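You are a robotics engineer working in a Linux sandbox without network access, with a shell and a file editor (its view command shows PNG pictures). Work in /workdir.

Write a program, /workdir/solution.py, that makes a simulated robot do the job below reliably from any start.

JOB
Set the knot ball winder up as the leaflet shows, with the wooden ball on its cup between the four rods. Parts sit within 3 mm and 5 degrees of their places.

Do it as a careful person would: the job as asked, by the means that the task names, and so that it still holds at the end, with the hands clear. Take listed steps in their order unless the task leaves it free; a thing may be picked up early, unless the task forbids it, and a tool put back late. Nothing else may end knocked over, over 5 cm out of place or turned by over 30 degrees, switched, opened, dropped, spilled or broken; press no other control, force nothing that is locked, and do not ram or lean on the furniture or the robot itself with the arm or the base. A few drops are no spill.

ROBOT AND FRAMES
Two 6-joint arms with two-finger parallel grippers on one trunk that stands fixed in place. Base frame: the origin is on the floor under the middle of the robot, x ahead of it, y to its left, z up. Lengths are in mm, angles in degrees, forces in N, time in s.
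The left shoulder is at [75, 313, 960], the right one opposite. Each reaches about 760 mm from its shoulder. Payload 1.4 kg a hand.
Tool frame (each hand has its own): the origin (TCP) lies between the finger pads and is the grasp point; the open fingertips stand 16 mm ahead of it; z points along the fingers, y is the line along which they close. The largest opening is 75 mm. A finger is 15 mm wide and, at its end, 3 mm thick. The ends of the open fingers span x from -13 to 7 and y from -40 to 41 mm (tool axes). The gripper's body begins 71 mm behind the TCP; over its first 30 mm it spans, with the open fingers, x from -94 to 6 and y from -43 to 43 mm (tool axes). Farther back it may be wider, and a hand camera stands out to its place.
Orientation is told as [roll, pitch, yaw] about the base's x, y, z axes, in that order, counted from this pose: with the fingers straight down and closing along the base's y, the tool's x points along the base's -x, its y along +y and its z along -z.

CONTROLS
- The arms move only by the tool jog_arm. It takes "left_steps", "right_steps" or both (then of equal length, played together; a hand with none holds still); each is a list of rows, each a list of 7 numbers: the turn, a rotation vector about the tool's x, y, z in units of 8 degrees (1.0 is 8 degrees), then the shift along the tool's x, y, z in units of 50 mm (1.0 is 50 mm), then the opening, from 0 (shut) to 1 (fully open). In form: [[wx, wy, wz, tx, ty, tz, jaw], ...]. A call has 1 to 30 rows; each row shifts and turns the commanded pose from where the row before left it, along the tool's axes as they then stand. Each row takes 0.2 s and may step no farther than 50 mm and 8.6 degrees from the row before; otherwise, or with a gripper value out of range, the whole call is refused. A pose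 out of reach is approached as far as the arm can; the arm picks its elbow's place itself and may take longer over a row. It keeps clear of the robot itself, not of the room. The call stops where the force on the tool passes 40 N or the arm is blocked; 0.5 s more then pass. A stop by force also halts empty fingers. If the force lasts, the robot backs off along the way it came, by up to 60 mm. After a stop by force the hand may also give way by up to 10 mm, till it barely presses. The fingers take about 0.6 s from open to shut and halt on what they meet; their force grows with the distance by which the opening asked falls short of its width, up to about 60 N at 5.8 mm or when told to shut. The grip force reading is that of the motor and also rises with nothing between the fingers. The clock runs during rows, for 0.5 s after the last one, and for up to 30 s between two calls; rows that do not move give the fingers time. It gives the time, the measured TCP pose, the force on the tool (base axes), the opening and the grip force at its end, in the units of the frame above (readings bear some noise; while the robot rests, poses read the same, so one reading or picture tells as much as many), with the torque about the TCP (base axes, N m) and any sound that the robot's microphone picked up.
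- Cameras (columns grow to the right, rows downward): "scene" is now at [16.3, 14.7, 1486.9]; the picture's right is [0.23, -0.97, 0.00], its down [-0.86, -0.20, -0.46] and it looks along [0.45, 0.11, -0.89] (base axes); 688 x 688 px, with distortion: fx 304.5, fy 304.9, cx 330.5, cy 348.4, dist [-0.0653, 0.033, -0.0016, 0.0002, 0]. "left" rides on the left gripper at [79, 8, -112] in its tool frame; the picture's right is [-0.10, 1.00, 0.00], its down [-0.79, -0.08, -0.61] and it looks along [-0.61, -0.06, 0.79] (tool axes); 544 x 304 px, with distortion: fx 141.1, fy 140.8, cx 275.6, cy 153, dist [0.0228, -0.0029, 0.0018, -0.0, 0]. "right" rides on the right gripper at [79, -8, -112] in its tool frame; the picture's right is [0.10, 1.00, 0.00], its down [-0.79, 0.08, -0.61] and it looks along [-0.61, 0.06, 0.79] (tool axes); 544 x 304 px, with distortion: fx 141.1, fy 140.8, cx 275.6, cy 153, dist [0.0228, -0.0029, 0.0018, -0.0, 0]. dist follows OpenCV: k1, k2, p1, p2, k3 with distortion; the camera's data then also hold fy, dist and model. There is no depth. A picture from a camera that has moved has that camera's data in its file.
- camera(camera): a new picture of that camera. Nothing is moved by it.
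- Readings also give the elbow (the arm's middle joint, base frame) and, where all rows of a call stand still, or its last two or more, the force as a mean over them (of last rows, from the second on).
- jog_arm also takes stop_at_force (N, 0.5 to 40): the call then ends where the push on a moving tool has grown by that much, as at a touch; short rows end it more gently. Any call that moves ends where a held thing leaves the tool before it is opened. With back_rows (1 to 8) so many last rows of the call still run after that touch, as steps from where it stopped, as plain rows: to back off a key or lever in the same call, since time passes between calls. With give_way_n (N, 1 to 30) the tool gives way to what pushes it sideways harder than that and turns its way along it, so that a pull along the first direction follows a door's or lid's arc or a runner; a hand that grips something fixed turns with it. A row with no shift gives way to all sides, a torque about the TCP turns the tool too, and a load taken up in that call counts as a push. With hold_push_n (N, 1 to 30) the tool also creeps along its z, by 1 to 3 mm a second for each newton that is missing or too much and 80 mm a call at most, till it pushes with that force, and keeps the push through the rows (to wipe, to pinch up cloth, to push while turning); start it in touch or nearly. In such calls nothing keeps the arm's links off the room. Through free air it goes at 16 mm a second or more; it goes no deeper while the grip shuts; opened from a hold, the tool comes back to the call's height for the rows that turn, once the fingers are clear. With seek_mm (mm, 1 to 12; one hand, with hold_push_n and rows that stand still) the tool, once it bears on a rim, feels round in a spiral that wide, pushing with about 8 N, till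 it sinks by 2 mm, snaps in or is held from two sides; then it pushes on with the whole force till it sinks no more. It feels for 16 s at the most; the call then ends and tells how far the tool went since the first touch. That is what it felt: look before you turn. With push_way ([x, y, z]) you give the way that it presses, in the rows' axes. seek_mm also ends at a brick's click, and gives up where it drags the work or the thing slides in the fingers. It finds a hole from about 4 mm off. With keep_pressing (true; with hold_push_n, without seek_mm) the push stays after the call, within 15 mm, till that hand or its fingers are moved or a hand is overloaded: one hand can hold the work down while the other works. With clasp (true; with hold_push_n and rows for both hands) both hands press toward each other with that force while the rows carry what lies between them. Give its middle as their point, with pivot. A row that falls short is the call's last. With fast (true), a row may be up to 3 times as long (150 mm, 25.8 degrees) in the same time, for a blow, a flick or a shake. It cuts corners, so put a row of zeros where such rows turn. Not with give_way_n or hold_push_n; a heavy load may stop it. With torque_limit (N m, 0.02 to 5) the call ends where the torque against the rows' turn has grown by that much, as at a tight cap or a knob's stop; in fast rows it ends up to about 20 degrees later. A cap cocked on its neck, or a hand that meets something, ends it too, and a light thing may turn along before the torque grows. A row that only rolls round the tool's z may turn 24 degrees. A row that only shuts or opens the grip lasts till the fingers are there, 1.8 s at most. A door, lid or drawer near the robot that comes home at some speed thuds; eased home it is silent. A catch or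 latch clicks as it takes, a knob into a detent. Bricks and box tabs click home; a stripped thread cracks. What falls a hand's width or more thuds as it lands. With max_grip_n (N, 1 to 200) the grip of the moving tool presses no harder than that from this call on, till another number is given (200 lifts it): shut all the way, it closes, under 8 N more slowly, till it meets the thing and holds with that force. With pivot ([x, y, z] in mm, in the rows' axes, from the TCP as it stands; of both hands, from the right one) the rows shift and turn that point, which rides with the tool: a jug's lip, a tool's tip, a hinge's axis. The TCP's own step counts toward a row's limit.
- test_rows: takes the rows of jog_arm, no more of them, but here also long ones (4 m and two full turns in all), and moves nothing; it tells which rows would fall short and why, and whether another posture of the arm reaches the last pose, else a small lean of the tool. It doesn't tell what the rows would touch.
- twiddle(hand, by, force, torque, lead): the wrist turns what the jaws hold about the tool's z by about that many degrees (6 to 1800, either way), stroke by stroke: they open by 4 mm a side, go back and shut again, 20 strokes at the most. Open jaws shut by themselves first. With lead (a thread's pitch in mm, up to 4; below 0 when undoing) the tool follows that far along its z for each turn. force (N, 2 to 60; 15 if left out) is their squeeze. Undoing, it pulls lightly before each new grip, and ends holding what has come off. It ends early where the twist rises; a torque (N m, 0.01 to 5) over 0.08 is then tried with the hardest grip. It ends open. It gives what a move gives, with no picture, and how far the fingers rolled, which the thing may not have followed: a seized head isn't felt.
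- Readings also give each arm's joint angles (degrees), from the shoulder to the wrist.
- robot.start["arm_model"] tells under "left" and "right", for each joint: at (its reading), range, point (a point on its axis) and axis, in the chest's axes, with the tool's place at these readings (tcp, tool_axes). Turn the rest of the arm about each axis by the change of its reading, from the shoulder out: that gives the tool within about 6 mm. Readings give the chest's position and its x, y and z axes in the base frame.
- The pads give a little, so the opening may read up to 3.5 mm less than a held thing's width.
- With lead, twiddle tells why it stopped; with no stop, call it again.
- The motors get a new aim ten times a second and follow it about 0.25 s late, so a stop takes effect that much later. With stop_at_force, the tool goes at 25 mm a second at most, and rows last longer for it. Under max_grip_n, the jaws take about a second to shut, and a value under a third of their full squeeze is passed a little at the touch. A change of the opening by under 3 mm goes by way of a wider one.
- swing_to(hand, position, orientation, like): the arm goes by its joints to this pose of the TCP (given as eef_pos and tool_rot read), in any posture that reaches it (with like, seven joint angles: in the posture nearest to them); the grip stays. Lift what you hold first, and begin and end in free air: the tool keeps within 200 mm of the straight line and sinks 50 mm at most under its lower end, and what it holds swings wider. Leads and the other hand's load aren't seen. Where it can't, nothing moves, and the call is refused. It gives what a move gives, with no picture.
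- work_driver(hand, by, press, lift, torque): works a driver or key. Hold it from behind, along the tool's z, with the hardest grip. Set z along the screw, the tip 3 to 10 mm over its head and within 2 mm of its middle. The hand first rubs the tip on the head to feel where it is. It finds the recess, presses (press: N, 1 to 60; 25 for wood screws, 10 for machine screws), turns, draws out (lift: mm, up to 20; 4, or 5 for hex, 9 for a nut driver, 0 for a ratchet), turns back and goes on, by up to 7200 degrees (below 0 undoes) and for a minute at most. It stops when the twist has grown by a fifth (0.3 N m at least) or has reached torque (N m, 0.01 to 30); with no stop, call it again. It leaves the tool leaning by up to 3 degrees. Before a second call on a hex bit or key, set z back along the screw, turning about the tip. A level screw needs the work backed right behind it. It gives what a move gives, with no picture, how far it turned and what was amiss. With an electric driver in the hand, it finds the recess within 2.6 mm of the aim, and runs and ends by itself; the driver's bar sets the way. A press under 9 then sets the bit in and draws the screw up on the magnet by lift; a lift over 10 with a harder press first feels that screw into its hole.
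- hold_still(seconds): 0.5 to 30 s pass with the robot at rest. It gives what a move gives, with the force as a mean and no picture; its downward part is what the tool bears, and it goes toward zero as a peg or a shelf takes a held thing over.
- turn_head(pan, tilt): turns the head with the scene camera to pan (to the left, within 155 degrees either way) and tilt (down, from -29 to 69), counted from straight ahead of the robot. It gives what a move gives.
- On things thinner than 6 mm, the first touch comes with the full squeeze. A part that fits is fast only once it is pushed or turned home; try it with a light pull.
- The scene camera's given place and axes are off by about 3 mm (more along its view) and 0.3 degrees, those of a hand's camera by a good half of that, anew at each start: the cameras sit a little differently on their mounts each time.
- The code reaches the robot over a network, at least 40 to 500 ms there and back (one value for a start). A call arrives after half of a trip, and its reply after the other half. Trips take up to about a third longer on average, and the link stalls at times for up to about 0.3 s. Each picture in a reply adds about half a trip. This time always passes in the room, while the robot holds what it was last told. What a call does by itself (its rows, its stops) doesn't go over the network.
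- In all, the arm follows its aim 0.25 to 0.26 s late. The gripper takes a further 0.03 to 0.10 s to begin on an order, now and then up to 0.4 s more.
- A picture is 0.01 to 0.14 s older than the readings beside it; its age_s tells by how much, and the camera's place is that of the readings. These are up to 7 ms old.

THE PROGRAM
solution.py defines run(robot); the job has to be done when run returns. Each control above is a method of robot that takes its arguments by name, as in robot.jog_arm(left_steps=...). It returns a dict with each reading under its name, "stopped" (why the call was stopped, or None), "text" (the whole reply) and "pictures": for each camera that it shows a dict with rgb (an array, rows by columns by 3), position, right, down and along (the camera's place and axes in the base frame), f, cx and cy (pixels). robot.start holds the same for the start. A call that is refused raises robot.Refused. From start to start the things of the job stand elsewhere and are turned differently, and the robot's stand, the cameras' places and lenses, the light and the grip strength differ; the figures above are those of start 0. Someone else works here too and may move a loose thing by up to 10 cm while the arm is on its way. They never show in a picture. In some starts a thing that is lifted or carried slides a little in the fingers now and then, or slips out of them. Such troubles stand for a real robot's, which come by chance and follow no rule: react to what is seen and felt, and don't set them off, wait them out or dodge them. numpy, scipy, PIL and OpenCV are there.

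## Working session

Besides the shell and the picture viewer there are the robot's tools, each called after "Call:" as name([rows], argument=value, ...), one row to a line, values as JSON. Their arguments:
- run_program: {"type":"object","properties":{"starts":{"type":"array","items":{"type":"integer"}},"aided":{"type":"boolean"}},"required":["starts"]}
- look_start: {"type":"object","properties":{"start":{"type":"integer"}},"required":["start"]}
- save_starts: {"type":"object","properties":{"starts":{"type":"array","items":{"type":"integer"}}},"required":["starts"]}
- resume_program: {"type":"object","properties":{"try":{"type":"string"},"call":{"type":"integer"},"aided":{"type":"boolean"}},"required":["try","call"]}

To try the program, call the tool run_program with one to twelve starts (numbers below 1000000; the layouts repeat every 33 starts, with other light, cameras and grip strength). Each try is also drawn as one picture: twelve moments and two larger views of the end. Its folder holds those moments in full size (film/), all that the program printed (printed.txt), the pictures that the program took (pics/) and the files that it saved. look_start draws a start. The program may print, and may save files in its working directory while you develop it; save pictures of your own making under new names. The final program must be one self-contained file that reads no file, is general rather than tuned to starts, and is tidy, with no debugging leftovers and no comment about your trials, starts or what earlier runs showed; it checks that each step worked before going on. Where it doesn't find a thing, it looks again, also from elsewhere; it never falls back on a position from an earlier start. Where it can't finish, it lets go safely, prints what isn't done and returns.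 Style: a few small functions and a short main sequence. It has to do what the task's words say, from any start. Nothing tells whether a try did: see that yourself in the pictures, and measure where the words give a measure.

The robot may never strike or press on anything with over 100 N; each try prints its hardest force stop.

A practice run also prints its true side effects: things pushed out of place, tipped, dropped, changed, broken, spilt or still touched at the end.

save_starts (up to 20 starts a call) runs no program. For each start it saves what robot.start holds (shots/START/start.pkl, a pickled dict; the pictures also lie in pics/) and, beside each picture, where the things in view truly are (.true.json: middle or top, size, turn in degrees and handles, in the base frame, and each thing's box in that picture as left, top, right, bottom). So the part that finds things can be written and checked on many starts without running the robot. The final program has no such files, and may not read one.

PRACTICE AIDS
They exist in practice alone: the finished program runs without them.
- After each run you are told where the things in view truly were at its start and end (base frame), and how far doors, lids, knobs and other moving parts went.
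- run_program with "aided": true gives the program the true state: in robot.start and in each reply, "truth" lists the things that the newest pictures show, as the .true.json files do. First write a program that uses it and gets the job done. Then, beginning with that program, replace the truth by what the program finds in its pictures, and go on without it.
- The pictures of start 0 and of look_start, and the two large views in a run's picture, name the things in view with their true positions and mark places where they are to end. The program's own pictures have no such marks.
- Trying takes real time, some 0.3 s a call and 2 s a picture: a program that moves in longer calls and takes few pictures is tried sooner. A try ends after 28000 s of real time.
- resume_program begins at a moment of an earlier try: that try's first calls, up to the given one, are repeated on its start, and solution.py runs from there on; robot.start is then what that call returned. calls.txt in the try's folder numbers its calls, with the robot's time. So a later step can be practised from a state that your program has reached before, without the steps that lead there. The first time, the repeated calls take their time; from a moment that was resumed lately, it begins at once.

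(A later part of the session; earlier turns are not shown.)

```bash
cd /workdir && wc -l dev/*.py && cat dev/arm.py
```

```text
  188 dev/arm.py
   13 dev/build.py
  432 dev/core.py
   33 dev/dbg.py
    6 dev/ed.py
   52 dev/edge.py
   43 dev/exp1.py
   27 dev/exp2.py
   62 dev/exp3.py
   22 dev/exp4.py
   18 dev/expo.py
   18 dev/fake.py
   21 dev/fric.py
   77 dev/harness.py
  626 dev/job.py
   35 dev/kin.py
   44 dev/lib.py
    8 dev/mkscenes.py
   18 dev/ov.py
    9 dev/plot.py
   12 dev/rp.py
   14 dev/show.py
    9 dev/slides.py
   25 dev/slips.py
    3 dev/stub.py
    7 dev/stub_drop.py
    6 dev/stub_post.py
   87 dev/survey.py
   34 dev/tlying.py
   37 dev/tsurvey.py
   24 dev/vis.py
 2010 total
from core import *
import dbg  #D

ERROR_SIGMA = np.array([0.8, 1, 1, 3, 3, 2.5, 10, 7, 4, 1.5, 1.5, 2] + [1.3] * 3 + [0.3] * 3 + [0] * 6)


class Arm:
    """An arm whose true pose is its reading plus an error that is learnt from pictures of the base."""

    def __init__(self, robot, hand):
        self.robot, self.hand = robot, hand
        model, start = robot.start["arm_model"][hand], robot.start
        chest = pose(start["chest position"], np.array(start["chest axes"]).T)
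        self.zero, self.limits = np.array(model["at"])[JOINTS], np.array(model["range"])[JOINTS]
        self.points = place(chest, model["point"])[JOINTS]
        self.axes = unit(np.array(model["axis"])[JOINTS] @ chest[:3, :3].T)
        self.tool = chest @ pose(model["tcp"], Rotation.from_matrix(np.array(model["tool_axes"]).T).as_matrix())
        self.forget()
        self.q = self.zero
        self.take(start)
        self.command, self.opening, self.parked = self.read, 75.0, False
        self.band, self.sag = DEAD_BAND, SAG

    def forget(self):
        self.error, self.error_cov, self.calibrated = np.zeros(24), np.diag(ERROR_SIGMA ** 2), False

    def forward(self, q):
        T, joints = np.eye(4), []
        for point, axis, angle in zip(self.points, self.axes, q - self.zero):
            joints.append((place(T, point), T[:3, :3] @ axis))
            R = turn(axis * angle)
            T = T @ pose(point - R @ point, R)
        T = T @ self.tool
        points, axes = np.array(joints).transpose(1, 0, 2)
        return T, np.c_[np.radians(np.cross(axes, T[:3, 3] - points)), axes].T

    def inverse(self, T, q):
        scale = np.array([1, 1, 1, 4, 4, 4.0])
        for _ in range(30):
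            now, J = self.forward(q)
            miss, J = step_to(now, T) * scale, J * scale[:, None]
            if np.linalg.norm(miss) < 0.01:
                break
            dq = np.linalg.solve(J.T @ J + 0.02 * np.eye(6), J.T @ miss)
            q = np.clip(q + dq * min(1, 20 / np.abs(dq).max()), *self.limits.T)
        return q, np.linalg.norm(miss)

    def true_pose(self, q, e):
        """The error holds joint offsets, shifts of mount and tool, a passing rest and a held thing's slide."""
        return moved(self.forward(q + e[:6])[0] @ pose(e[9:12]), e[12:18] + np.r_[e[6:9], 0, 0, 0])

    def joints_for(self, T, q):
        e = self.error
        q, miss = self.inverse(moved(T, -e[12:18] - np.r_[e[6:9], 0, 0, 0]) @ pose(-e[9:12]), q + e[:6])
        q = q - e[:6]
        inside = np.all((q > self.limits[:, 0] + 2) & (q < self.limits[:, 1] - 2))
        return q if miss < 0.5 and q[2] > 12 and inside else None

    @property
    def T(self):
        return self.true_pose(self.q, self.error)

    def take(self, reply):
        hand, before = self.hand, self.q
        R = Rotation.from_euler("xyz", reply[hand + "_tool_rot"], degrees=True).as_matrix() @ FINGERS_DOWN
        self.read = pose(reply[hand + "_eef_pos"], R)
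        self.q = self.inverse(self.read, np.array(reply[hand + "_joint angles"])[JOINTS])[0]
        self.width = reply[hand + "_width"]
        self.force = np.array(reply[hand + "_contact_force"])  #D
        keep = np.r_[np.ones(12), np.full(6, np.exp(-0.1 - np.linalg.norm(self.q - before) / 15)), np.ones(6)]
        self.error = self.error * keep
        self.error_cov = self.error_cov * np.outer(keep, keep) + np.diag((1 - keep ** 2) * ERROR_SIGMA ** 2)

    def rows(self, poses):
        steps = [np.linalg.inv(A) @ B for A, B in zip([self.command, *poses], poses)]
        return [np.r_[turn_of(step[:3, :3]) / 8, step[:3, 3] / 50, self.opening / 75].tolist() for step in steps]

    def jog(self, targets):
        poses = [T for A, B in zip([self.command, *targets], targets) for T in line(A, B, 45, 8)]
        rows = self.rows(poses)
        self.command, self.parked = poses[-1], False
        for first in range(0, len(rows), 30):
            reply = self.robot.jog_arm(**{self.hand + "_steps": rows[first:first + 30]})
            self.take(reply)
            if reply["stopped"] or "out of reach" in reply["text"] or "measured one" in reply["text"]:
                self.swing(self.read)
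                raise Trouble(f"the {self.hand} arm was stopped: {reply['stopped']}")

    def path(self, targets, pace, degrees):
        path, T = [self.q], self.T
        for target in targets:
            for between in line(T, target, pace, degrees):
                path.append(self.joints_for(between, path[-1]))
                if path[-1] is None:
                    raise Trouble(f"the {self.hand} arm can't reach {np.round(between[:3, 3])}")
            T = target

    def can_follow(self, targets):
        try:
            path = self.path(targets, 100, 20)
        except Trouble:
            return False
        rows = self.rows([self.forward(q)[0] for q in path[1:][-30:]])
        return "short" not in self.robot.test_rows(**{self.hand + "_steps": rows})["text"]

    def reaches(self, T, top, spare):
        """Whether the arm can come down from this height to this pose, with so much to spare."""
        above, out = moved(T, [0, 0, max(top - T[2, 3], 0)]), level(self.heading(T[:3, 3]))
        return self.can_follow([moved(above, spare * out), moved(T, spare * out), moved(T, -0.6 * spare * out - 5 * UP)])

    def move(self, *targets, pace=25.0, urge=6.0, learn=False):
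        """Straight lines through true poses; each joint's aim leads it by its friction, which it can learn in free air."""
        path = self.path(targets, pace, 5)
        lead, aims = np.zeros(6), []
        for q, dq in zip(path[1:], np.diff(path, axis=0)):
            lead = np.clip(lead + urge * dq, -self.band, self.band)
            aims.append(q + lead - self.sag)
        aims.append(path[-1] - self.sag + 0.5 * lead)
        self.jog([self.forward(q)[0] for q in aims])
        if learn:
            way = np.trunc(lead / self.band)
            late = 0.25 * np.abs(way) * np.clip(path[-1] - self.q, -0.6, 0.6)
            self.band = np.clip(self.band + way * late, 0.6 * DEAD_BAND, 2 * DEAD_BAND)
            self.sag = np.clip(self.sag - late, -1, 1)

    def settle(self, T, point, tolerance):
        """Nudges the tool till this point of it stands over its place at T."""
        for attempt in range(4):
            miss = place(T, point) - place(self.T, point)
            if np.linalg.norm(miss * [1, 1, 0.35]) < tolerance:
                break
            self.move(T, urge=6.0 + 4 * attempt, learn=True)
        print("    settle", attempt, place(T, point) - place(self.T, point), self.band * 10, self.sag * 10)  #D

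    def swing(self, T):
        angles = Rotation.from_matrix(T[:3, :3] @ FINGERS_DOWN).as_euler("xyz", degrees=True)
        self.take(self.robot.swing_to(hand=self.hand, position=T[:3, 3].tolist(), orientation=angles.tolist()))
        self.command = T

    def rise(self, z, pace=25.0):
        if self.T[2, 3] < z - 3:
            self.move(moved(self.T, [0, 0, z - self.T[2, 3]]), pace=pace)

    def park(self):
        if not self.parked:
            home = pose([250, self.points[0, 1], 1040], leaning(0, 30))
            if self.calibrated:
                self.rise(CLEAR_Z)
                self.move(home, pace=40)
            else:
                self.swing(home)
        self.parked = True

    def grip(self, opening):
        self.opening = float(opening)
        self.jog([self.command])

    def heading(self, p):
        return bearing(p - self.points[0])

    def span(self, p):
        return np.hypot(*(p - self.points[0])[:2])

    def solids(self):
        return [place(self.T, part) for part in hand_parts(self.width)]

    def look(self):
        view = View(self.robot.camera(camera=self.hand)["pictures"][self.hand])
        view.mount = np.linalg.inv(self.read) @ view.T
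        view.T = self.T @ view.mount
        view.hidden[215:, 180:372] = 255
        return view.without(self.solids()[:3])

    def observe(self, view, kind, where, least):
        """Corrects the error from a picture; where(error) is the pose at which the thing would show in it."""
        prior = where(self.error)
        H = np.array([step_to(prior, where(self.error + 0.01 * e)) / 0.01 for e in np.eye(24)]).T
        cov = H @ self.error_cov @ H.T
        found = kind.fit(view, prior, cov)
        found.good = found.share > least and found.count * found.share > 20 * least
        dbg.observed(self, view, kind, prior, found, found.good)  #D
        if found.good:
            gain = self.error_cov @ H.T @ np.linalg.inv(cov)
            for _ in range(3):
                self.error = self.error + gain @ step_to(where(self.error), found.T)
            self.error_cov = self.error_cov - gain @ (cov - found.cov) @ gain.T
        return found
```

```bash
cd /workdir && cat dev/job.py
```

```text
from core import *
from arm import *
from survey import *
import dbg  #D

WALLS = 465.0
STEPS = [(POST, -PEG * UP), (BALL, 44 * UP), *[(ROD, hole - PEG * UP) for hole in INNER], (KEEPER, (SHOULDER - PEG) * UP)]
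DIMPLE = 4.0
SEATS = {BASE: BASE_TOP, BLOCK: BASE_TOP, REST: TABLE_Z + 12 - DIMPLE}


class Bench:
    """What is known about the things on the table."""

    def __init__(self, robot):
        self.robot = robot
        self.arms = [Arm(robot, "left"), Arm(robot, "right")]
        self.base = self.table = self.load = self.watcher = None
        self.loose, self.placed, self.stock = {}, {}, list(range(4))
        self.troubles, self.random = 0, np.random.default_rng(0)

    def other(self, arm):
        return self.arms[arm is self.arms[0]]

    def goal(self, step):
        return self.base @ pose(STEPS[step][1])

    def rods(self):
        return [self.loose[BLOCK] @ pose(SLOTS[i]) for i in self.stock if BLOCK in self.loose]

    def strays(self, kind):
        """How many of this kind are neither in place nor in the block."""
        placed = [placed for placed, _ in self.placed.values()]
        return 4 - len(self.stock) - placed.count(ROD) if kind is FALLEN_ROD else 1 - placed.count(kind)

    def things(self):
        return [*self.loose.items(), *[(ROD, T) for T in self.rods()], *self.placed.values()]

    def outline(self, kind):
        def stocked(eye):
            slots = [shifted(standing_rod_outline, eye, slot) if i in self.stock else ring(slot * [1, 1, 0], 4.45, 10, 1)
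                     for i, slot in enumerate(SLOTS)]
            return np.vstack([block_outline(eye), *slots])
        return stocked if kind is BLOCK else kind.outline

    def room(self, points, but=None):
        """The least gap between the points and everything but the thing that has this point in it."""
        gaps = [kind.distance(T, points) for kind, T in [(BASE, self.base), *self.things()]
                if but is None or kind.distance(T, but) > 0]
        return min(*gaps, WALLS - np.abs(points[..., 1]).max())

    def surface(self, point):
        """The height at which a thing over this point rests."""
        for kind, T in [(BASE, self.base), *self.loose.items()]:
            if kind in SEATS and kind.distance(T, np.r_[point[:2], TABLE_Z + 6]) < 0:
                return SEATS[kind]
        return TABLE_Z

    def search(self, view, kind, least):
        area = self.table.copy()
        for slab_kind, T in [(BASE, self.base), (BLOCK, self.loose.get(BLOCK))]:
            if T is not None and slab_kind is not kind and kind.grip is None:
                area &= (np.abs(place(np.linalg.inv(T), GRID)[..., :2]) > slab_kind.solid[0][:2]).any(2)
        found = search(view, kind, area, self.surface if kind.grip else lambda _: TABLE_Z, self.outline(kind))
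        dbg.seen(self, view, kind, found)  #D
        return found.T if found and found.share > least else None


def survey(bench):
    """Finds the base and the loose things with the scene camera."""
    park(bench)
    view = View(bench.robot.camera(camera="scene")["pictures"]["scene"])
    bench.table, leaflet = free_table(view)
    bench.loose = {} if leaflet is None else {LEAFLET: leaflet}
    if bench.base is None:
        bench.base = bench.search(view, BASE, 0.3)
        if bench.base is None:
            raise Trouble("the base isn't to be seen")
        bench.base[2, 3] = BASE_TOP
    for kind in (BLOCK, KEEPER, POST, REST, BALL, FALLEN_ROD):
        T = bench.search(view, kind, 0.25) if bench.strays(kind) > 0 else None
        if T is not None:
            bench.loose[kind] = T


def park(bench):
    for arm in sorted(bench.arms, key=lambda arm: arm is not bench.watcher):
        arm.park()


def solids(things):
    return [place(T, shell) for kind, T in things if kind is not LEAFLET for shell in kind.shells]


def look(bench, arm):
    """A picture from the hand, with the arm's error corrected from the base in it."""
    view = arm.look().without(bench.other(arm).solids())
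    held = [(bench.load.kind, bench.load.T)] if bench.load else []
    view.good = arm.observe(view.without(solids(held + bench.things())), BASE,
                            lambda e: view.T @ np.linalg.inv(arm.true_pose(arm.q, e) @ view.mount) @ bench.base, 0.5).good
    view.T = arm.T @ view.mount
    return view


def toward(bench, view, kind, T):
    """The view, less what stands in front of the thing at T or holds its foot."""
    def distance(kind, P):
        return np.hypot(*(P[:3, 3] - view.eye)[:2]) - 30 * (kind is KEEPER and P[2, 3] > BASE_TOP)
    nearer = [thing for thing in bench.things() if distance(*thing) < distance(kind, T) - 5]
    return view.without(solids(nearer), bench.surface(T[:3, 3]) - 2 * lies(T))


def vantage(arm, point, aside=0, tilt=25, out=0):
    """A tool pose high over this point, or as near to that as the arm reaches."""
    heading = arm.heading(point)
    out += np.clip(arm.span(point), 250, 500) - arm.span(point)
    return pose(np.r_[(point + out * level(heading))[:2], CLEAR_Z + 10], leaning(heading + aside, tilt))


def calibrate(bench, arm):
    """Looks at the base from several sides till the arm's error is known."""
    good = 0
    for aside, tilt, out in [(0, 25, 0), (20, 35, 20), (-20, 22, 20), (0, 30, -30), (10, 20, 0)]:
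        arm.move(vantage(arm, bench.base[:3, 3], aside, tilt, out), pace=40)
        good += look(bench, arm).good
        if good == 3:
            arm.calibrated = True
            return
    raise Trouble(f"the {arm.hand} camera doesn't find the base")


def look_closer(bench, kind):
    """Looks for a thing with the hands' cameras: where it seemed to be, then all over the table."""
    points = [bench.base[:3, 3] + [x, y, 0] for x in (-30, 130) for y in (0, 220, -220)]
    if kind in bench.loose:
        points.insert(0, bench.loose.pop(kind)[:3, 3])
    for point in points:
        arm = min(bench.arms, key=lambda arm: arm.span(point))
        bench.other(arm).park()
        arm.move(vantage(arm, point), pace=40)
        T = bench.search(look(bench, arm), kind, kind.plain + 0.05)
        if T is not None:
            bench.loose[kind] = T
            return
    raise Trouble(f"the {kind.name} isn't to be seen")


def off_the_floor(tool, kind, T):
    """The tool pose, raised till the fingertips clear what the thing stands on; a ball may sit in a dimple."""
    floor = max(TABLE_Z, place(T, kind.cloud)[:, 2].min())
    floor += DIMPLE * (kind is BALL and floor > TABLE_Z + 3)
    return moved(tool, max(0, floor + 2.5 - place(tool, finger_points(0, 1))[:, 2].min()) * UP)


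def grasps(kind, T, skews):
    """Tool poses on the thing; a lying one is taken along its length, or askew by these angles."""
    if lies(T):
        leans = [(bearing(T[:3, 2]) + flip + skew, tilt) for flip in (0, 180) for skew in skews for tilt in range(-27, 50, 3)]
    else:
        leans = [(bearing(T[:3, 0]) + spin, tilt) for spin in range(0, 360, 10) for tilt in range(10, 56, 5)]
    for R in (leaning(*lean) for lean in leans):
        yield off_the_floor(pose(place(T, kind.grip[0] * UP) - R @ PAD, R), kind, T)


def strain(bench, arm, tool, opening, but=None, margin=12):
    """How awkward or tight a tool pose is; infinite where it won't do."""
    (heading, tilt), span = lean_of(tool), arm.span(tool[:3, 3])
    aside = (heading - arm.heading(tool[:3, 3]) + 180) % 360 - 180
    if abs(aside) > (135 if tilt < 0 else 100) or span > 540 + 3.2 * max(tilt, 0) or not -45 < tilt < 85:
        return np.inf
    points = place(tool, hand_points(opening))
    room = bench.room(points, but)
    if room < margin - 14 or points[:, 2].min() < TABLE_Z:
        return np.inf
    return (aside / 35) ** 2 + ((tilt - 25) / 17) ** 2 + (span / 420) ** 2 + (max(0, margin - room) / 4) ** 2


def remembered(function):
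    """A function of an arm and a tool pose that is worked out once for each."""
    known = {}

    def answer(arm, tool):
        key = arm, np.int32(np.round(tool[:3] * [30, 30, 30, 0.7])).tobytes()
        if key not in known:
            known[key] = function(arm, tool)
        return known[key]
    return answer


def plan(bench, kind, starts, goals, skews=(0,)):
    """The arm, start, tool pose there and goal that leave most room; None where no hand can do it."""
    inside = [place(start, kind.grip[0] * UP) for start in starts]
    at_goal = remembered(lambda arm, tool: strain(bench, arm, tool, kind.grip[1] + 10, inside[0] if kind is not ROD else None))
    options, lift = [], 100 if kind is ROD else 60
    for arm in bench.arms:
        for start, point in zip(starts, inside):
            for tool in grasps(kind, start, skews):
                cost = strain(bench, arm, tool, kind.grip[1] + 20, point) + bench.troubles * bench.random.random()
                if cost < np.inf:
                    ends = np.array(goals) @ np.linalg.inv(start) @ tool
                    options += [(cost + at_goal(arm, end), arm, start, tool, goal, end) for goal, end in zip(goals, ends)]
    for spare in (20, 8):
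        reaches = remembered(lambda arm, tool: arm.reaches(tool, max(CLEAR_Z, tool[2, 3] + lift), spare))
        for cost, arm, start, tool, goal, end in sorted(options, key=lambda option: option[0]):
            if cost < np.inf and reaches(arm, tool) and reaches(arm, end):
                dbg.planned(kind, cost, arm, tool, end)  #D
                return arm, start, tool, goal
    return None


def locate(bench, arm, kind, cov):
    """Corrects the place of a loose thing from a hand picture; gives the covariance that is left."""
    view, T = look(bench, arm), bench.loose[kind]
    view = view if kind is BLOCK else toward(bench, view, kind, T).without([])
    found = kind.fit(view, T, cov + spread(1.5, 1.5, 0.5, 0.2, 0.2, 1), bench.outline(kind))
    dbg.located(bench, view, kind, T, found)  #D
    if found.share < 0.4:
        raise Trouble(f"the {kind.name} isn't where it was")
    bench.loose[kind] = settled(T, found.T)
    return found.cov


class Load:
    """A thing in a hand. Its slide in the fingers is a part of the arm's error."""

    def __init__(self, bench, arm, kind, T):
        self.bench, self.arm, self.kind, self.origin = bench, arm, kind, T
        self.gripped = pose(-PAD) @ np.linalg.inv(arm.T) @ T
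        arm.error[18:] = arm.error_cov[18:] = arm.error_cov[:, 18:] = 0

    def held(self, e):
        return moved(pose(PAD), e[18:]) @ self.gripped

    @property
    def T(self):
        return self.arm.T @ self.held(self.arm.error)

    def tool(self, T):
        return T @ np.linalg.inv(self.held(self.arm.error))

    def in_hand(self):
        return self.arm.width > 5

    def move(self, *targets, **manner):
        self.arm.move(*map(self.tool, targets), **manner)
        if not self.in_hand():
            raise Trouble(f"the {self.kind.name} has slipped from the hand")

    def settle(self, T):
        self.arm.settle(self.tool(T), self.held(self.arm.error)[:3, 3], 0.9)

    def slide(self, down, doubt):
        """Allows for a slide of about so much down through the fingers."""
        arm = self.arm
        way = np.r_[np.zeros(18), -UP @ arm.T[:3, :3], 0, 0, 0]
        arm.error, arm.error_cov = arm.error + down * way, arm.error_cov + doubt ** 2 * np.outer(way, way)

    def measure(self, own, side, slack):
        """Corrects the thing's pose from both pictures; gives how well it fits them."""
        bench, arm = self.bench, self.arm
        arm.error_cov = arm.error_cov + spread(*np.zeros(18), *slack)
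        fits = [arm.observe(toward(bench, side, self.kind, self.T), self.kind,
                            lambda e: arm.true_pose(arm.q, e) @ self.held(e), 0.3),
                arm.observe(toward(bench, own, self.kind, self.T), self.kind,
                            lambda e: own.T @ np.linalg.inv(own.mount) @ self.held(e), 0.3)]
        dbg.watched(self)  #D
        return sum((found.share - 0.4) * found.count for found in fits)

    def watch(self, afresh=False):
        """Looks at the thing from its own hand and from the side; afresh, it may have moved in the fingers."""
        arm = self.arm
        views = look(self.bench, arm), look(self.bench, self.bench.other(arm))
        if not afresh:
            self.measure(*views, (0.4, 0.3, 0.4, 0.3, 0.5, 0.2))
            return
        before, guesses = (arm.error, arm.error_cov), []
        for down in (0, 8, 16):
            arm.error, arm.error_cov = before
            self.slide(down, 3 * (down > 0))
            guesses.append((self.measure(*views, (2.5, 2, 2.5, 3, 4, 1.5)) - down / 5, arm.error, arm.error_cov))
        print("  guesses", np.array([guess[0] for guess in guesses]), end=" ")  #D
        _, arm.error, arm.error_cov = max(guesses, key=lambda guess: guess[0])
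        print("slid", arm.T[:3, :3] @ arm.error[18:21], dbg.true(self.bench.robot, self.kind, self.T))  #D


def pick_up(bench, arm, kind, start, tool):
    """Goes down to the thing in stages, looking at each, then grips and lifts it."""
    source = kind if kind is not ROD else FALLEN_ROD if lies(start) else BLOCK
    within, tool = (np.linalg.inv(bench.loose[source]) @ T for T in (start, tool))
    arm.opening = kind.grip[1] + 20
    target = bench.loose[source] @ tool
    arm.move(moved(target, [0, 0, max(CLEAR_Z - target[2, 3], 60)]), pace=40)
    cov = spread(8, 8, 5 if kind is BALL else 1, 0.3, 0.3, 3)
    for rise in (60, 25, 0, 0):
        cov = locate(bench, arm, source, cov)
        target = off_the_floor(bench.loose[source] @ tool, kind, bench.loose[source] @ within)
        if arm.T[2, 3] > target[2, 3] + rise + 10:
            arm.move(moved(target, [0, 0, rise + 10]), moved(target, [0, 0, rise]), pace=20 if rise else 8)
    arm.settle(target, PAD, 1.5)
    if np.linalg.norm(step_to(arm.T, target)[:3]) > 8:
        raise Trouble(f"the hand can't get at the {kind.name}")
    arm.grip(0)
    print(f"  #{bench.robot.n} gripped {arm.width}", step_to(target, arm.T)[:3])  #D
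    if abs(arm.width + 1.5 - kind.grip[1]) > 3.5:
        raise Trouble(f"the fingers have missed the {kind.name}")
    bench.load = load = Load(bench, arm, kind, bench.loose[source] @ within)
    if source is BLOCK:
        bench.stock.remove(np.linalg.norm(SLOTS - within[:3, 3], axis=1).argmin())
    else:
        del bench.loose[kind]
    load.move(*[moved(load.T, [0, 0, z]) for z in (5, 10, 15, 20, 25, 35, 50 if kind is ROD else 40)])
    return load


def shortest_way(stops, clear):
    """The stops after the first on the shortest clear chain of them to the second."""
    points = (np.array(stops)[:, :3] * [30, 30, 30, 1]).reshape(-1, 12)
    lengths = np.linalg.norm(points[:, None] - points, axis=2) + 20 * (1 - np.eye(len(stops)))
    queue, reached = [(0, 0, [0])], set()
    while queue:
        _, so_far, way = heapq.heappop(queue)
        if way[-1] not in reached and (len(way) == 1 or clear([stops[k] for k in way])):
            if way[-1] == 1:
                return [stops[k] for k in way[1:]]
            reached.add(way[-1])
            for k, length in enumerate(so_far + lengths[way[-1]]):
                heapq.heappush(queue, (length + lengths[k, 1], length, way + [k]))
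    return None


def carry(load, goal):
    """Takes the thing to this pose by the shortest way that is clear and within reach."""
    arm, held = load.arm, load.held(load.arm.error)
    points = np.vstack([place(held, load.kind.cloud), hand_points(load.kind.grip[1])])

    def room(A, B):
        swept = np.array([place(T, points) for T in [A, *line(A, B, 10, 5)]])
        return min(load.bench.room(swept), swept[..., 2].min() - TABLE_Z)

    ends, sides = [arm.T, load.tool(goal)], [0 * UP] + [80 * level(angle) for angle in range(0, 360, 45)]
    stops = [moved(T, side + z * UP) for T in ends for side in sides for z in range(0, 121, 30)]
    stops += [pose(T[:3, 3] + z * UP, leaning(arm.heading(T[:3, 3]), 15)) for T in ends for z in (30, 75, 120)]
    stops = ends + [T for T in stops if arm.joints_for(moved(T, 10 * level(arm.heading(T[:3, 3]))), arm.q) is not None]
    wanted = min(15, *(room(T, T) - 2 for T in ends))
    way = shortest_way(stops, lambda way: room(*way[-2:]) > wanted and arm.can_follow(way[1:]))
    if not way:
        raise Trouble(f"there is no clear way for the {load.kind.name}")
    print(f"  carry wanted {wanted:.0f}", *[T[:3, 3].round() for T in [ends[0], *way]])  #D
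    load.move(*[T @ held for T in way for _ in range(2)])


def hindrance(bench, eye, point):
    """How much rods and ball overlap this point as seen from the eye."""
    ahead, cost = level(bearing(point - eye)), 0
    for kind, T in bench.things():
        beyond, beside = (T[:3, 3] - point) @ ahead, (T[:3, 3] - point) @ np.cross(UP, ahead)
        if kind in (ROD, BALL) and -170 < beyond < 70:
            cost += np.clip((kind.grip[1] / 2 + 10 - abs(beside)) / 5, 0, 2) * (1.5 if beyond < 0 else 0.5)
    return cost


def stand_by(bench, load, goal):
    """Brings the idle hand to where its camera sees the goal from the side."""
    arm, point, holder = bench.other(load.arm), goal[:3, 3], load.tool(goal)
    busy = cKDTree(np.vstack([place(T, hand_points(load.kind.grip[1] + 10)) for T in (holder, load.arm.T, moved(holder, 50 * UP))]))

    def gap(tool):
        return busy.query(place(tool, hand_points(20)))[0].min()

    options = []
    for facing in arm.heading(point) + np.arange(-60, 61, 12):
        for far, height in [(190, 85), (190, 125), (190, 170), (230, 100), (230, 150), (230, 200)]:
            eye = np.r_[(point - far * level(facing))[:2], BASE_TOP + height]
            cost = hindrance(bench, eye, point) + 8 * np.cos(np.radians(facing - lean_of(holder)[0])) ** 2 + far / 30
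            cost += ((np.degrees(np.arctan2(eye[2] - point[2] - PEG, far)) - 28) / 12) ** 2
            for aside in (-40, 40):
                R = leaning(facing + aside, 77 - np.degrees(np.arctan2(height, 0.75 * far)))
                tool = pose(eye - R @ LENS, R)
                total = cost + 0.3 * strain(bench, arm, tool, 20, margin=30)
                if total < np.inf:
                    options.append((total + (max(0, 45 - gap(tool)) / 10) ** 2, tool, facing, aside, far, height))
    for cost, tool, *rest in sorted(options, key=lambda option: option[0]):
        above = moved(tool, [0, 0, max(0, CLEAR_Z - tool[2, 3])])
        closer = moved(tool, 20 * unit((holder - tool)[:3, 3] * [1, 1, 0]))
        if min(map(gap, [*line(arm.T, above, 30, 10), tool])) > 22 and arm.can_follow([above, tool, closer]):
            print(f"  stand by cost {cost:.1f} across {rest[0] - lean_of(holder)[0]:.0f} gap {gap(tool):.0f} hind {hindrance(bench, place(tool, LENS), point):.1f}", rest[1:])  #D
            arm.opening, bench.watcher = 20, arm
            arm.move(above, tool, pace=35)
            return


def hover(load, T):
    """Holds the thing at this pose, as both cameras see it."""
    load.move(moved(T, [0, 0, 5]), T, pace=7, learn=True)
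    for _ in range(3):
        load.watch()
        if np.linalg.norm(step_to(load.T, T)[:3] * [1, 1, 0.35]) < 1:
            return
        load.settle(T)


def press(load, goal):
    """Pushes lightly down over the goal for as long as the thing sinks."""
    for _ in range(30):
        z = load.T[2, 3]
        load.move(moved(goal, [0, 0, z - 6 - goal[2, 3]]), pace=3)
        if load.T[2, 3] > z - 1.5:
            return


def insert(load, goal, outward):
    """Tries in a spiral till the pegs enter their holes, leaning outward to spare the ball, then pushes home."""
    lean, entry = np.cross(UP, outward), moved(goal, PEG * UP)
    for trial in range(30):
        aside = 0.8 * np.sqrt(max(0, trial % 15 - 1)) * level(bearing(outward) + 137.5 * (trial - 2))
        aim = moved(entry, np.r_[aside, 5 * lean])
        hover(load, moved(aim, 4 * UP))
        before = step_to(entry, load.T)[:3]  #D
        load.move(moved(aim, -6 * UP), pace=2.5)
        print(f"  #{load.bench.robot.n} peck {trial}", before, step_to(entry, load.T)[:3], load.arm.force)  #D
        if load.T[2, 3] < entry[2, 3] - 2:
            press(load, moved(goal, np.r_[0, 0, 0, 1.5 * lean]))
            load.watch()
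            print("  pressed", step_to(goal, load.T), load.arm.force)  #D
            if load.T[2, 3] < goal[2, 3] + 3.5:
                return
        # Held up neither at the rim nor at the bottom, it has slid in the fingers.
        slid = (load.T[2, 3] - goal[2, 3] + 3) % PEG - 3
        if slid > 3.5:
            load.slide(slid, 3)
        afresh = slid > 3.5 or trial % 4 == 3
        load.move(moved(load.T, 1.5 * outward + (entry[2, 3] + (25 if afresh else 8) - load.T[2, 3]) * UP), pace=4)
        if afresh:
            load.watch(afresh)
    raise Trouble(f"the {load.kind.name} doesn't go in")


def set_down(load, goal):
    load.move(moved(goal, [0, 0, 7]), pace=10)
    load.move(moved(goal, [0, 0, -3]), pace=2.5)
    print("  set down", step_to(goal, load.T), load.arm.force)  #D


def let_go(bench):
    arm, kind = bench.load.arm, bench.load.kind
    arm.move(arm.T)
    arm.grip(kind.grip[1] + (20 if kind in (POST, BALL) else 10))
    bench.load = None
    arm.rise(arm.T[2, 3] + 35, pace=8)


def fit_in(bench, goal, outward):
    """Carries the held thing to its goal and seats it there, watched by the idle hand."""
    load = bench.load
    carry(load, moved(goal, 22 * outward + UP * (25 if load.kind is BALL else 40)))
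    stand_by(bench, load, goal)
    load.watch(afresh=True)
    if load.kind is BALL:
        hover(load, moved(goal, [0, 0, 7]))
        set_down(load, goal)
    else:
        insert(load, goal, outward)
    let_go(bench)


def put_down(bench, goal):
    carry(bench.load, moved(goal, [0, 0, 30]))
    set_down(bench.load, goal)
    let_go(bench)


def free_spots(bench):
    """Places on the table near a shoulder and apart from each other, the roomiest first."""
    inside, options, chosen = cv2.erode(np.uint8(bench.table), disc(110), borderValue=0), [], []
    for point in GRID[::10, ::10][inside[::10, ::10] > 0] + TABLE_Z * UP:
        room = bench.room(ring(point + 10 * UP, 55, 12, 0)[:, :3])
        options.append((abs(min(arm.span(point) for arm in bench.arms) - 340) - 2 * room, point))
    for _, point in sorted(options, key=lambda option: option[0]):
        if len(chosen) < 4 and all(np.linalg.norm(point - other) > 70 for other in chosen):
            chosen.append(point)
    return chosen


def bring_near(bench, kind, starts, goals):
    """Lays a fallen thing where a hand can take it so as to stand it up."""
    fallen = FALLEN_ROD if kind is ROD else kind
    lying = moved(fallen.rests[-1], -place(fallen.rests[-1], fallen.patch[0] * UP) * [1, 1, 0])
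    rests = []
    for point in free_spots(bench):
        turned_about = [spun(pose(point), yaw) @ lying for yaw in range(0, 360, 30)]
        rests += [rest for rest in turned_about if plan(bench, kind, [rest], goals)]
        for skew in (0, 15, 30, 45) if rests else ():
            way = plan(bench, kind, starts, rests, {skew, -skew})
            if way:
                pick_up(bench, way[0], kind, *way[1:3])
                return put_down(bench, way[3])
    raise Trouble(f"no hand can take the fallen {kind.name}")


def shows(bench, views, kind, T, expected):
    """Whether the views show the thing at this pose; where it is hidden, what was expected."""
    fits = [kind.fit(toward(bench, view, kind, T), T, spread(1.5, 1.5, 1.5, 1, 1, 1)) for view in views]
    dbg.inspected(bench, views, kind, T, fits)  #D
    count = sum(found.count for found in fits)
    share = sum(found.share * found.count for found in fits) / max(count, 1)
    return share > kind.plain - 0.05 * expected if count > 15 else expected


def views_around(bench, point):
    views = []
    for arm in bench.arms:
        for aside in (-25, 25):
            arm.move(vantage(arm, point, aside, 35, -60), pace=40)
            views.append(look(bench, arm))
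        arm.park()
    return views


def take_stock(bench, step):
    """Sees which parts are in place after a step that went wrong, and which slots still hold a rod."""
    views = views_around(bench, bench.base[:3, 3])
    for k in sorted({step, *bench.placed}):
        kind, T = bench.placed.get(k, (STEPS[k][0], bench.goal(k)))
        if shows(bench, views, kind, T, k in bench.placed) or kind is POST and 1 in bench.placed:
            bench.placed[k] = kind, T
        else:
            bench.placed.pop(k, None)
    survey(bench)
    if STEPS[step][0] is ROD:
        look_closer(bench, BLOCK)
        park(bench)
        views = views_around(bench, bench.loose[BLOCK][:3, 3])
        bench.stock = [i for i, slot in enumerate(SLOTS) if shows(bench, views, ROD, bench.loose[BLOCK] @ pose(slot), i in bench.stock)]
    print("  placed", list(bench.placed), "stock", bench.stock)  #D


def find(bench, kind):
    """The poses from which a thing of this kind can be taken."""
    survey(bench)
    if kind is ROD:
        in_the_way = FALLEN_ROD in bench.loose and bench.surface(place(bench.loose[FALLEN_ROD], 58 * UP)) > TABLE_Z
        kind = BLOCK if bench.stock and not in_the_way else FALLEN_ROD
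    if bench.troubles or kind not in bench.loose or lies(bench.loose[kind]):
        look_closer(bench, kind)
        park(bench)
    T = bench.loose[kind]
    return {BLOCK: bench.rods(), FALLEN_ROD: [T, T @ pose(116 * UP, turn([0, 180, 0]))]}.get(kind, [T])


def do_step(bench, step):
    """Takes the next part to its place and checks that all parts so far are still in theirs."""
    kind, offset = STEPS[step]
    starts = find(bench, kind)
    goals = [spun(bench.goal(step), yaw) for yaw in range(0, 360, 90 if kind is KEEPER else 10)]
    way = plan(bench, kind, starts, goals)
    if way is None and lies(starts[0]):
        return bring_near(bench, kind, starts, goals)
    if way is None:
        raise Trouble(f"no hand can carry the {kind.name} to its place")
    arm, start, tool, goal = way
    pick_up(bench, arm, kind, start, tool)
    fit_in(bench, goal, bench.base[:3, :3] @ unit(offset * [1, 1, 0]))
    bench.placed[step] = kind, goal
    views = [look(bench, arm) for arm in bench.arms]
    for kind, T in bench.placed.values():
        if (kind is not POST or step == 0) and not shows(bench, views, kind, T, True):
            raise Trouble(f"the {kind.name} doesn't seem to be in its place")


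def back_off(bench):
    """Frees the hands; what is still held goes back to where it was, or else straight down."""
    load = bench.load
    if load and load.in_hand():
        try:
            load.move(moved(load.T, [0, 0, 25]), pace=6)
            bench.other(load.arm).park()
            if load.kind is ROD and not lies(load.origin):
                fit_in(bench, load.origin, 0 * UP)
            else:
                put_down(bench, load.origin)
        except Trouble:
            press(load, load.T)
            let_go(bench)
    bench.load = None
    for arm in bench.arms:
        arm.band, arm.sag = DEAD_BAND, SAG
        if arm.opening == 0:
            arm.grip(min(75, arm.width + 15))
    park(bench)


def prepare(bench):
    """Finds the base and lets both arms learn their errors from it."""
    pan, tilt = [(0, 58), (15, 52), (-15, 64)][bench.troubles % 3]
    bench.robot.turn_head(pan=pan, tilt=tilt)
    bench.base = None
    survey(bench)
    for arm in bench.arms:
        arm.forget()
        calibrate(bench, arm)
        arm.park()


def run(robot):
    bench, step, sure = Bench(robot), 0, True
    for _ in range(25):
        try:
            if not sure:
                back_off(bench)
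            if not all(arm.calibrated for arm in bench.arms):
                prepare(bench)
            elif not sure:
                take_stock(bench, step)
            sure = True
            if len(bench.placed) == len(STEPS) or bench.troubles > 8:
                break
            step = min(set(range(len(STEPS))) - set(bench.placed))
            print("STEP", STEPS[step][0].name)  #D
            do_step(bench, step)
        except (Trouble, robot.Refused) as trouble:
            print("Trouble:", trouble)
            bench.troubles, sure = bench.troubles + 1, False
    with contextlib.suppress(Trouble, robot.Refused):
        back_off(bench)
    missing = [kind.name for step, (kind, _) in enumerate(STEPS) if step not in bench.placed]
    print("Not in place: " + ", ".join(missing) if missing else "The winder is set up.")
```

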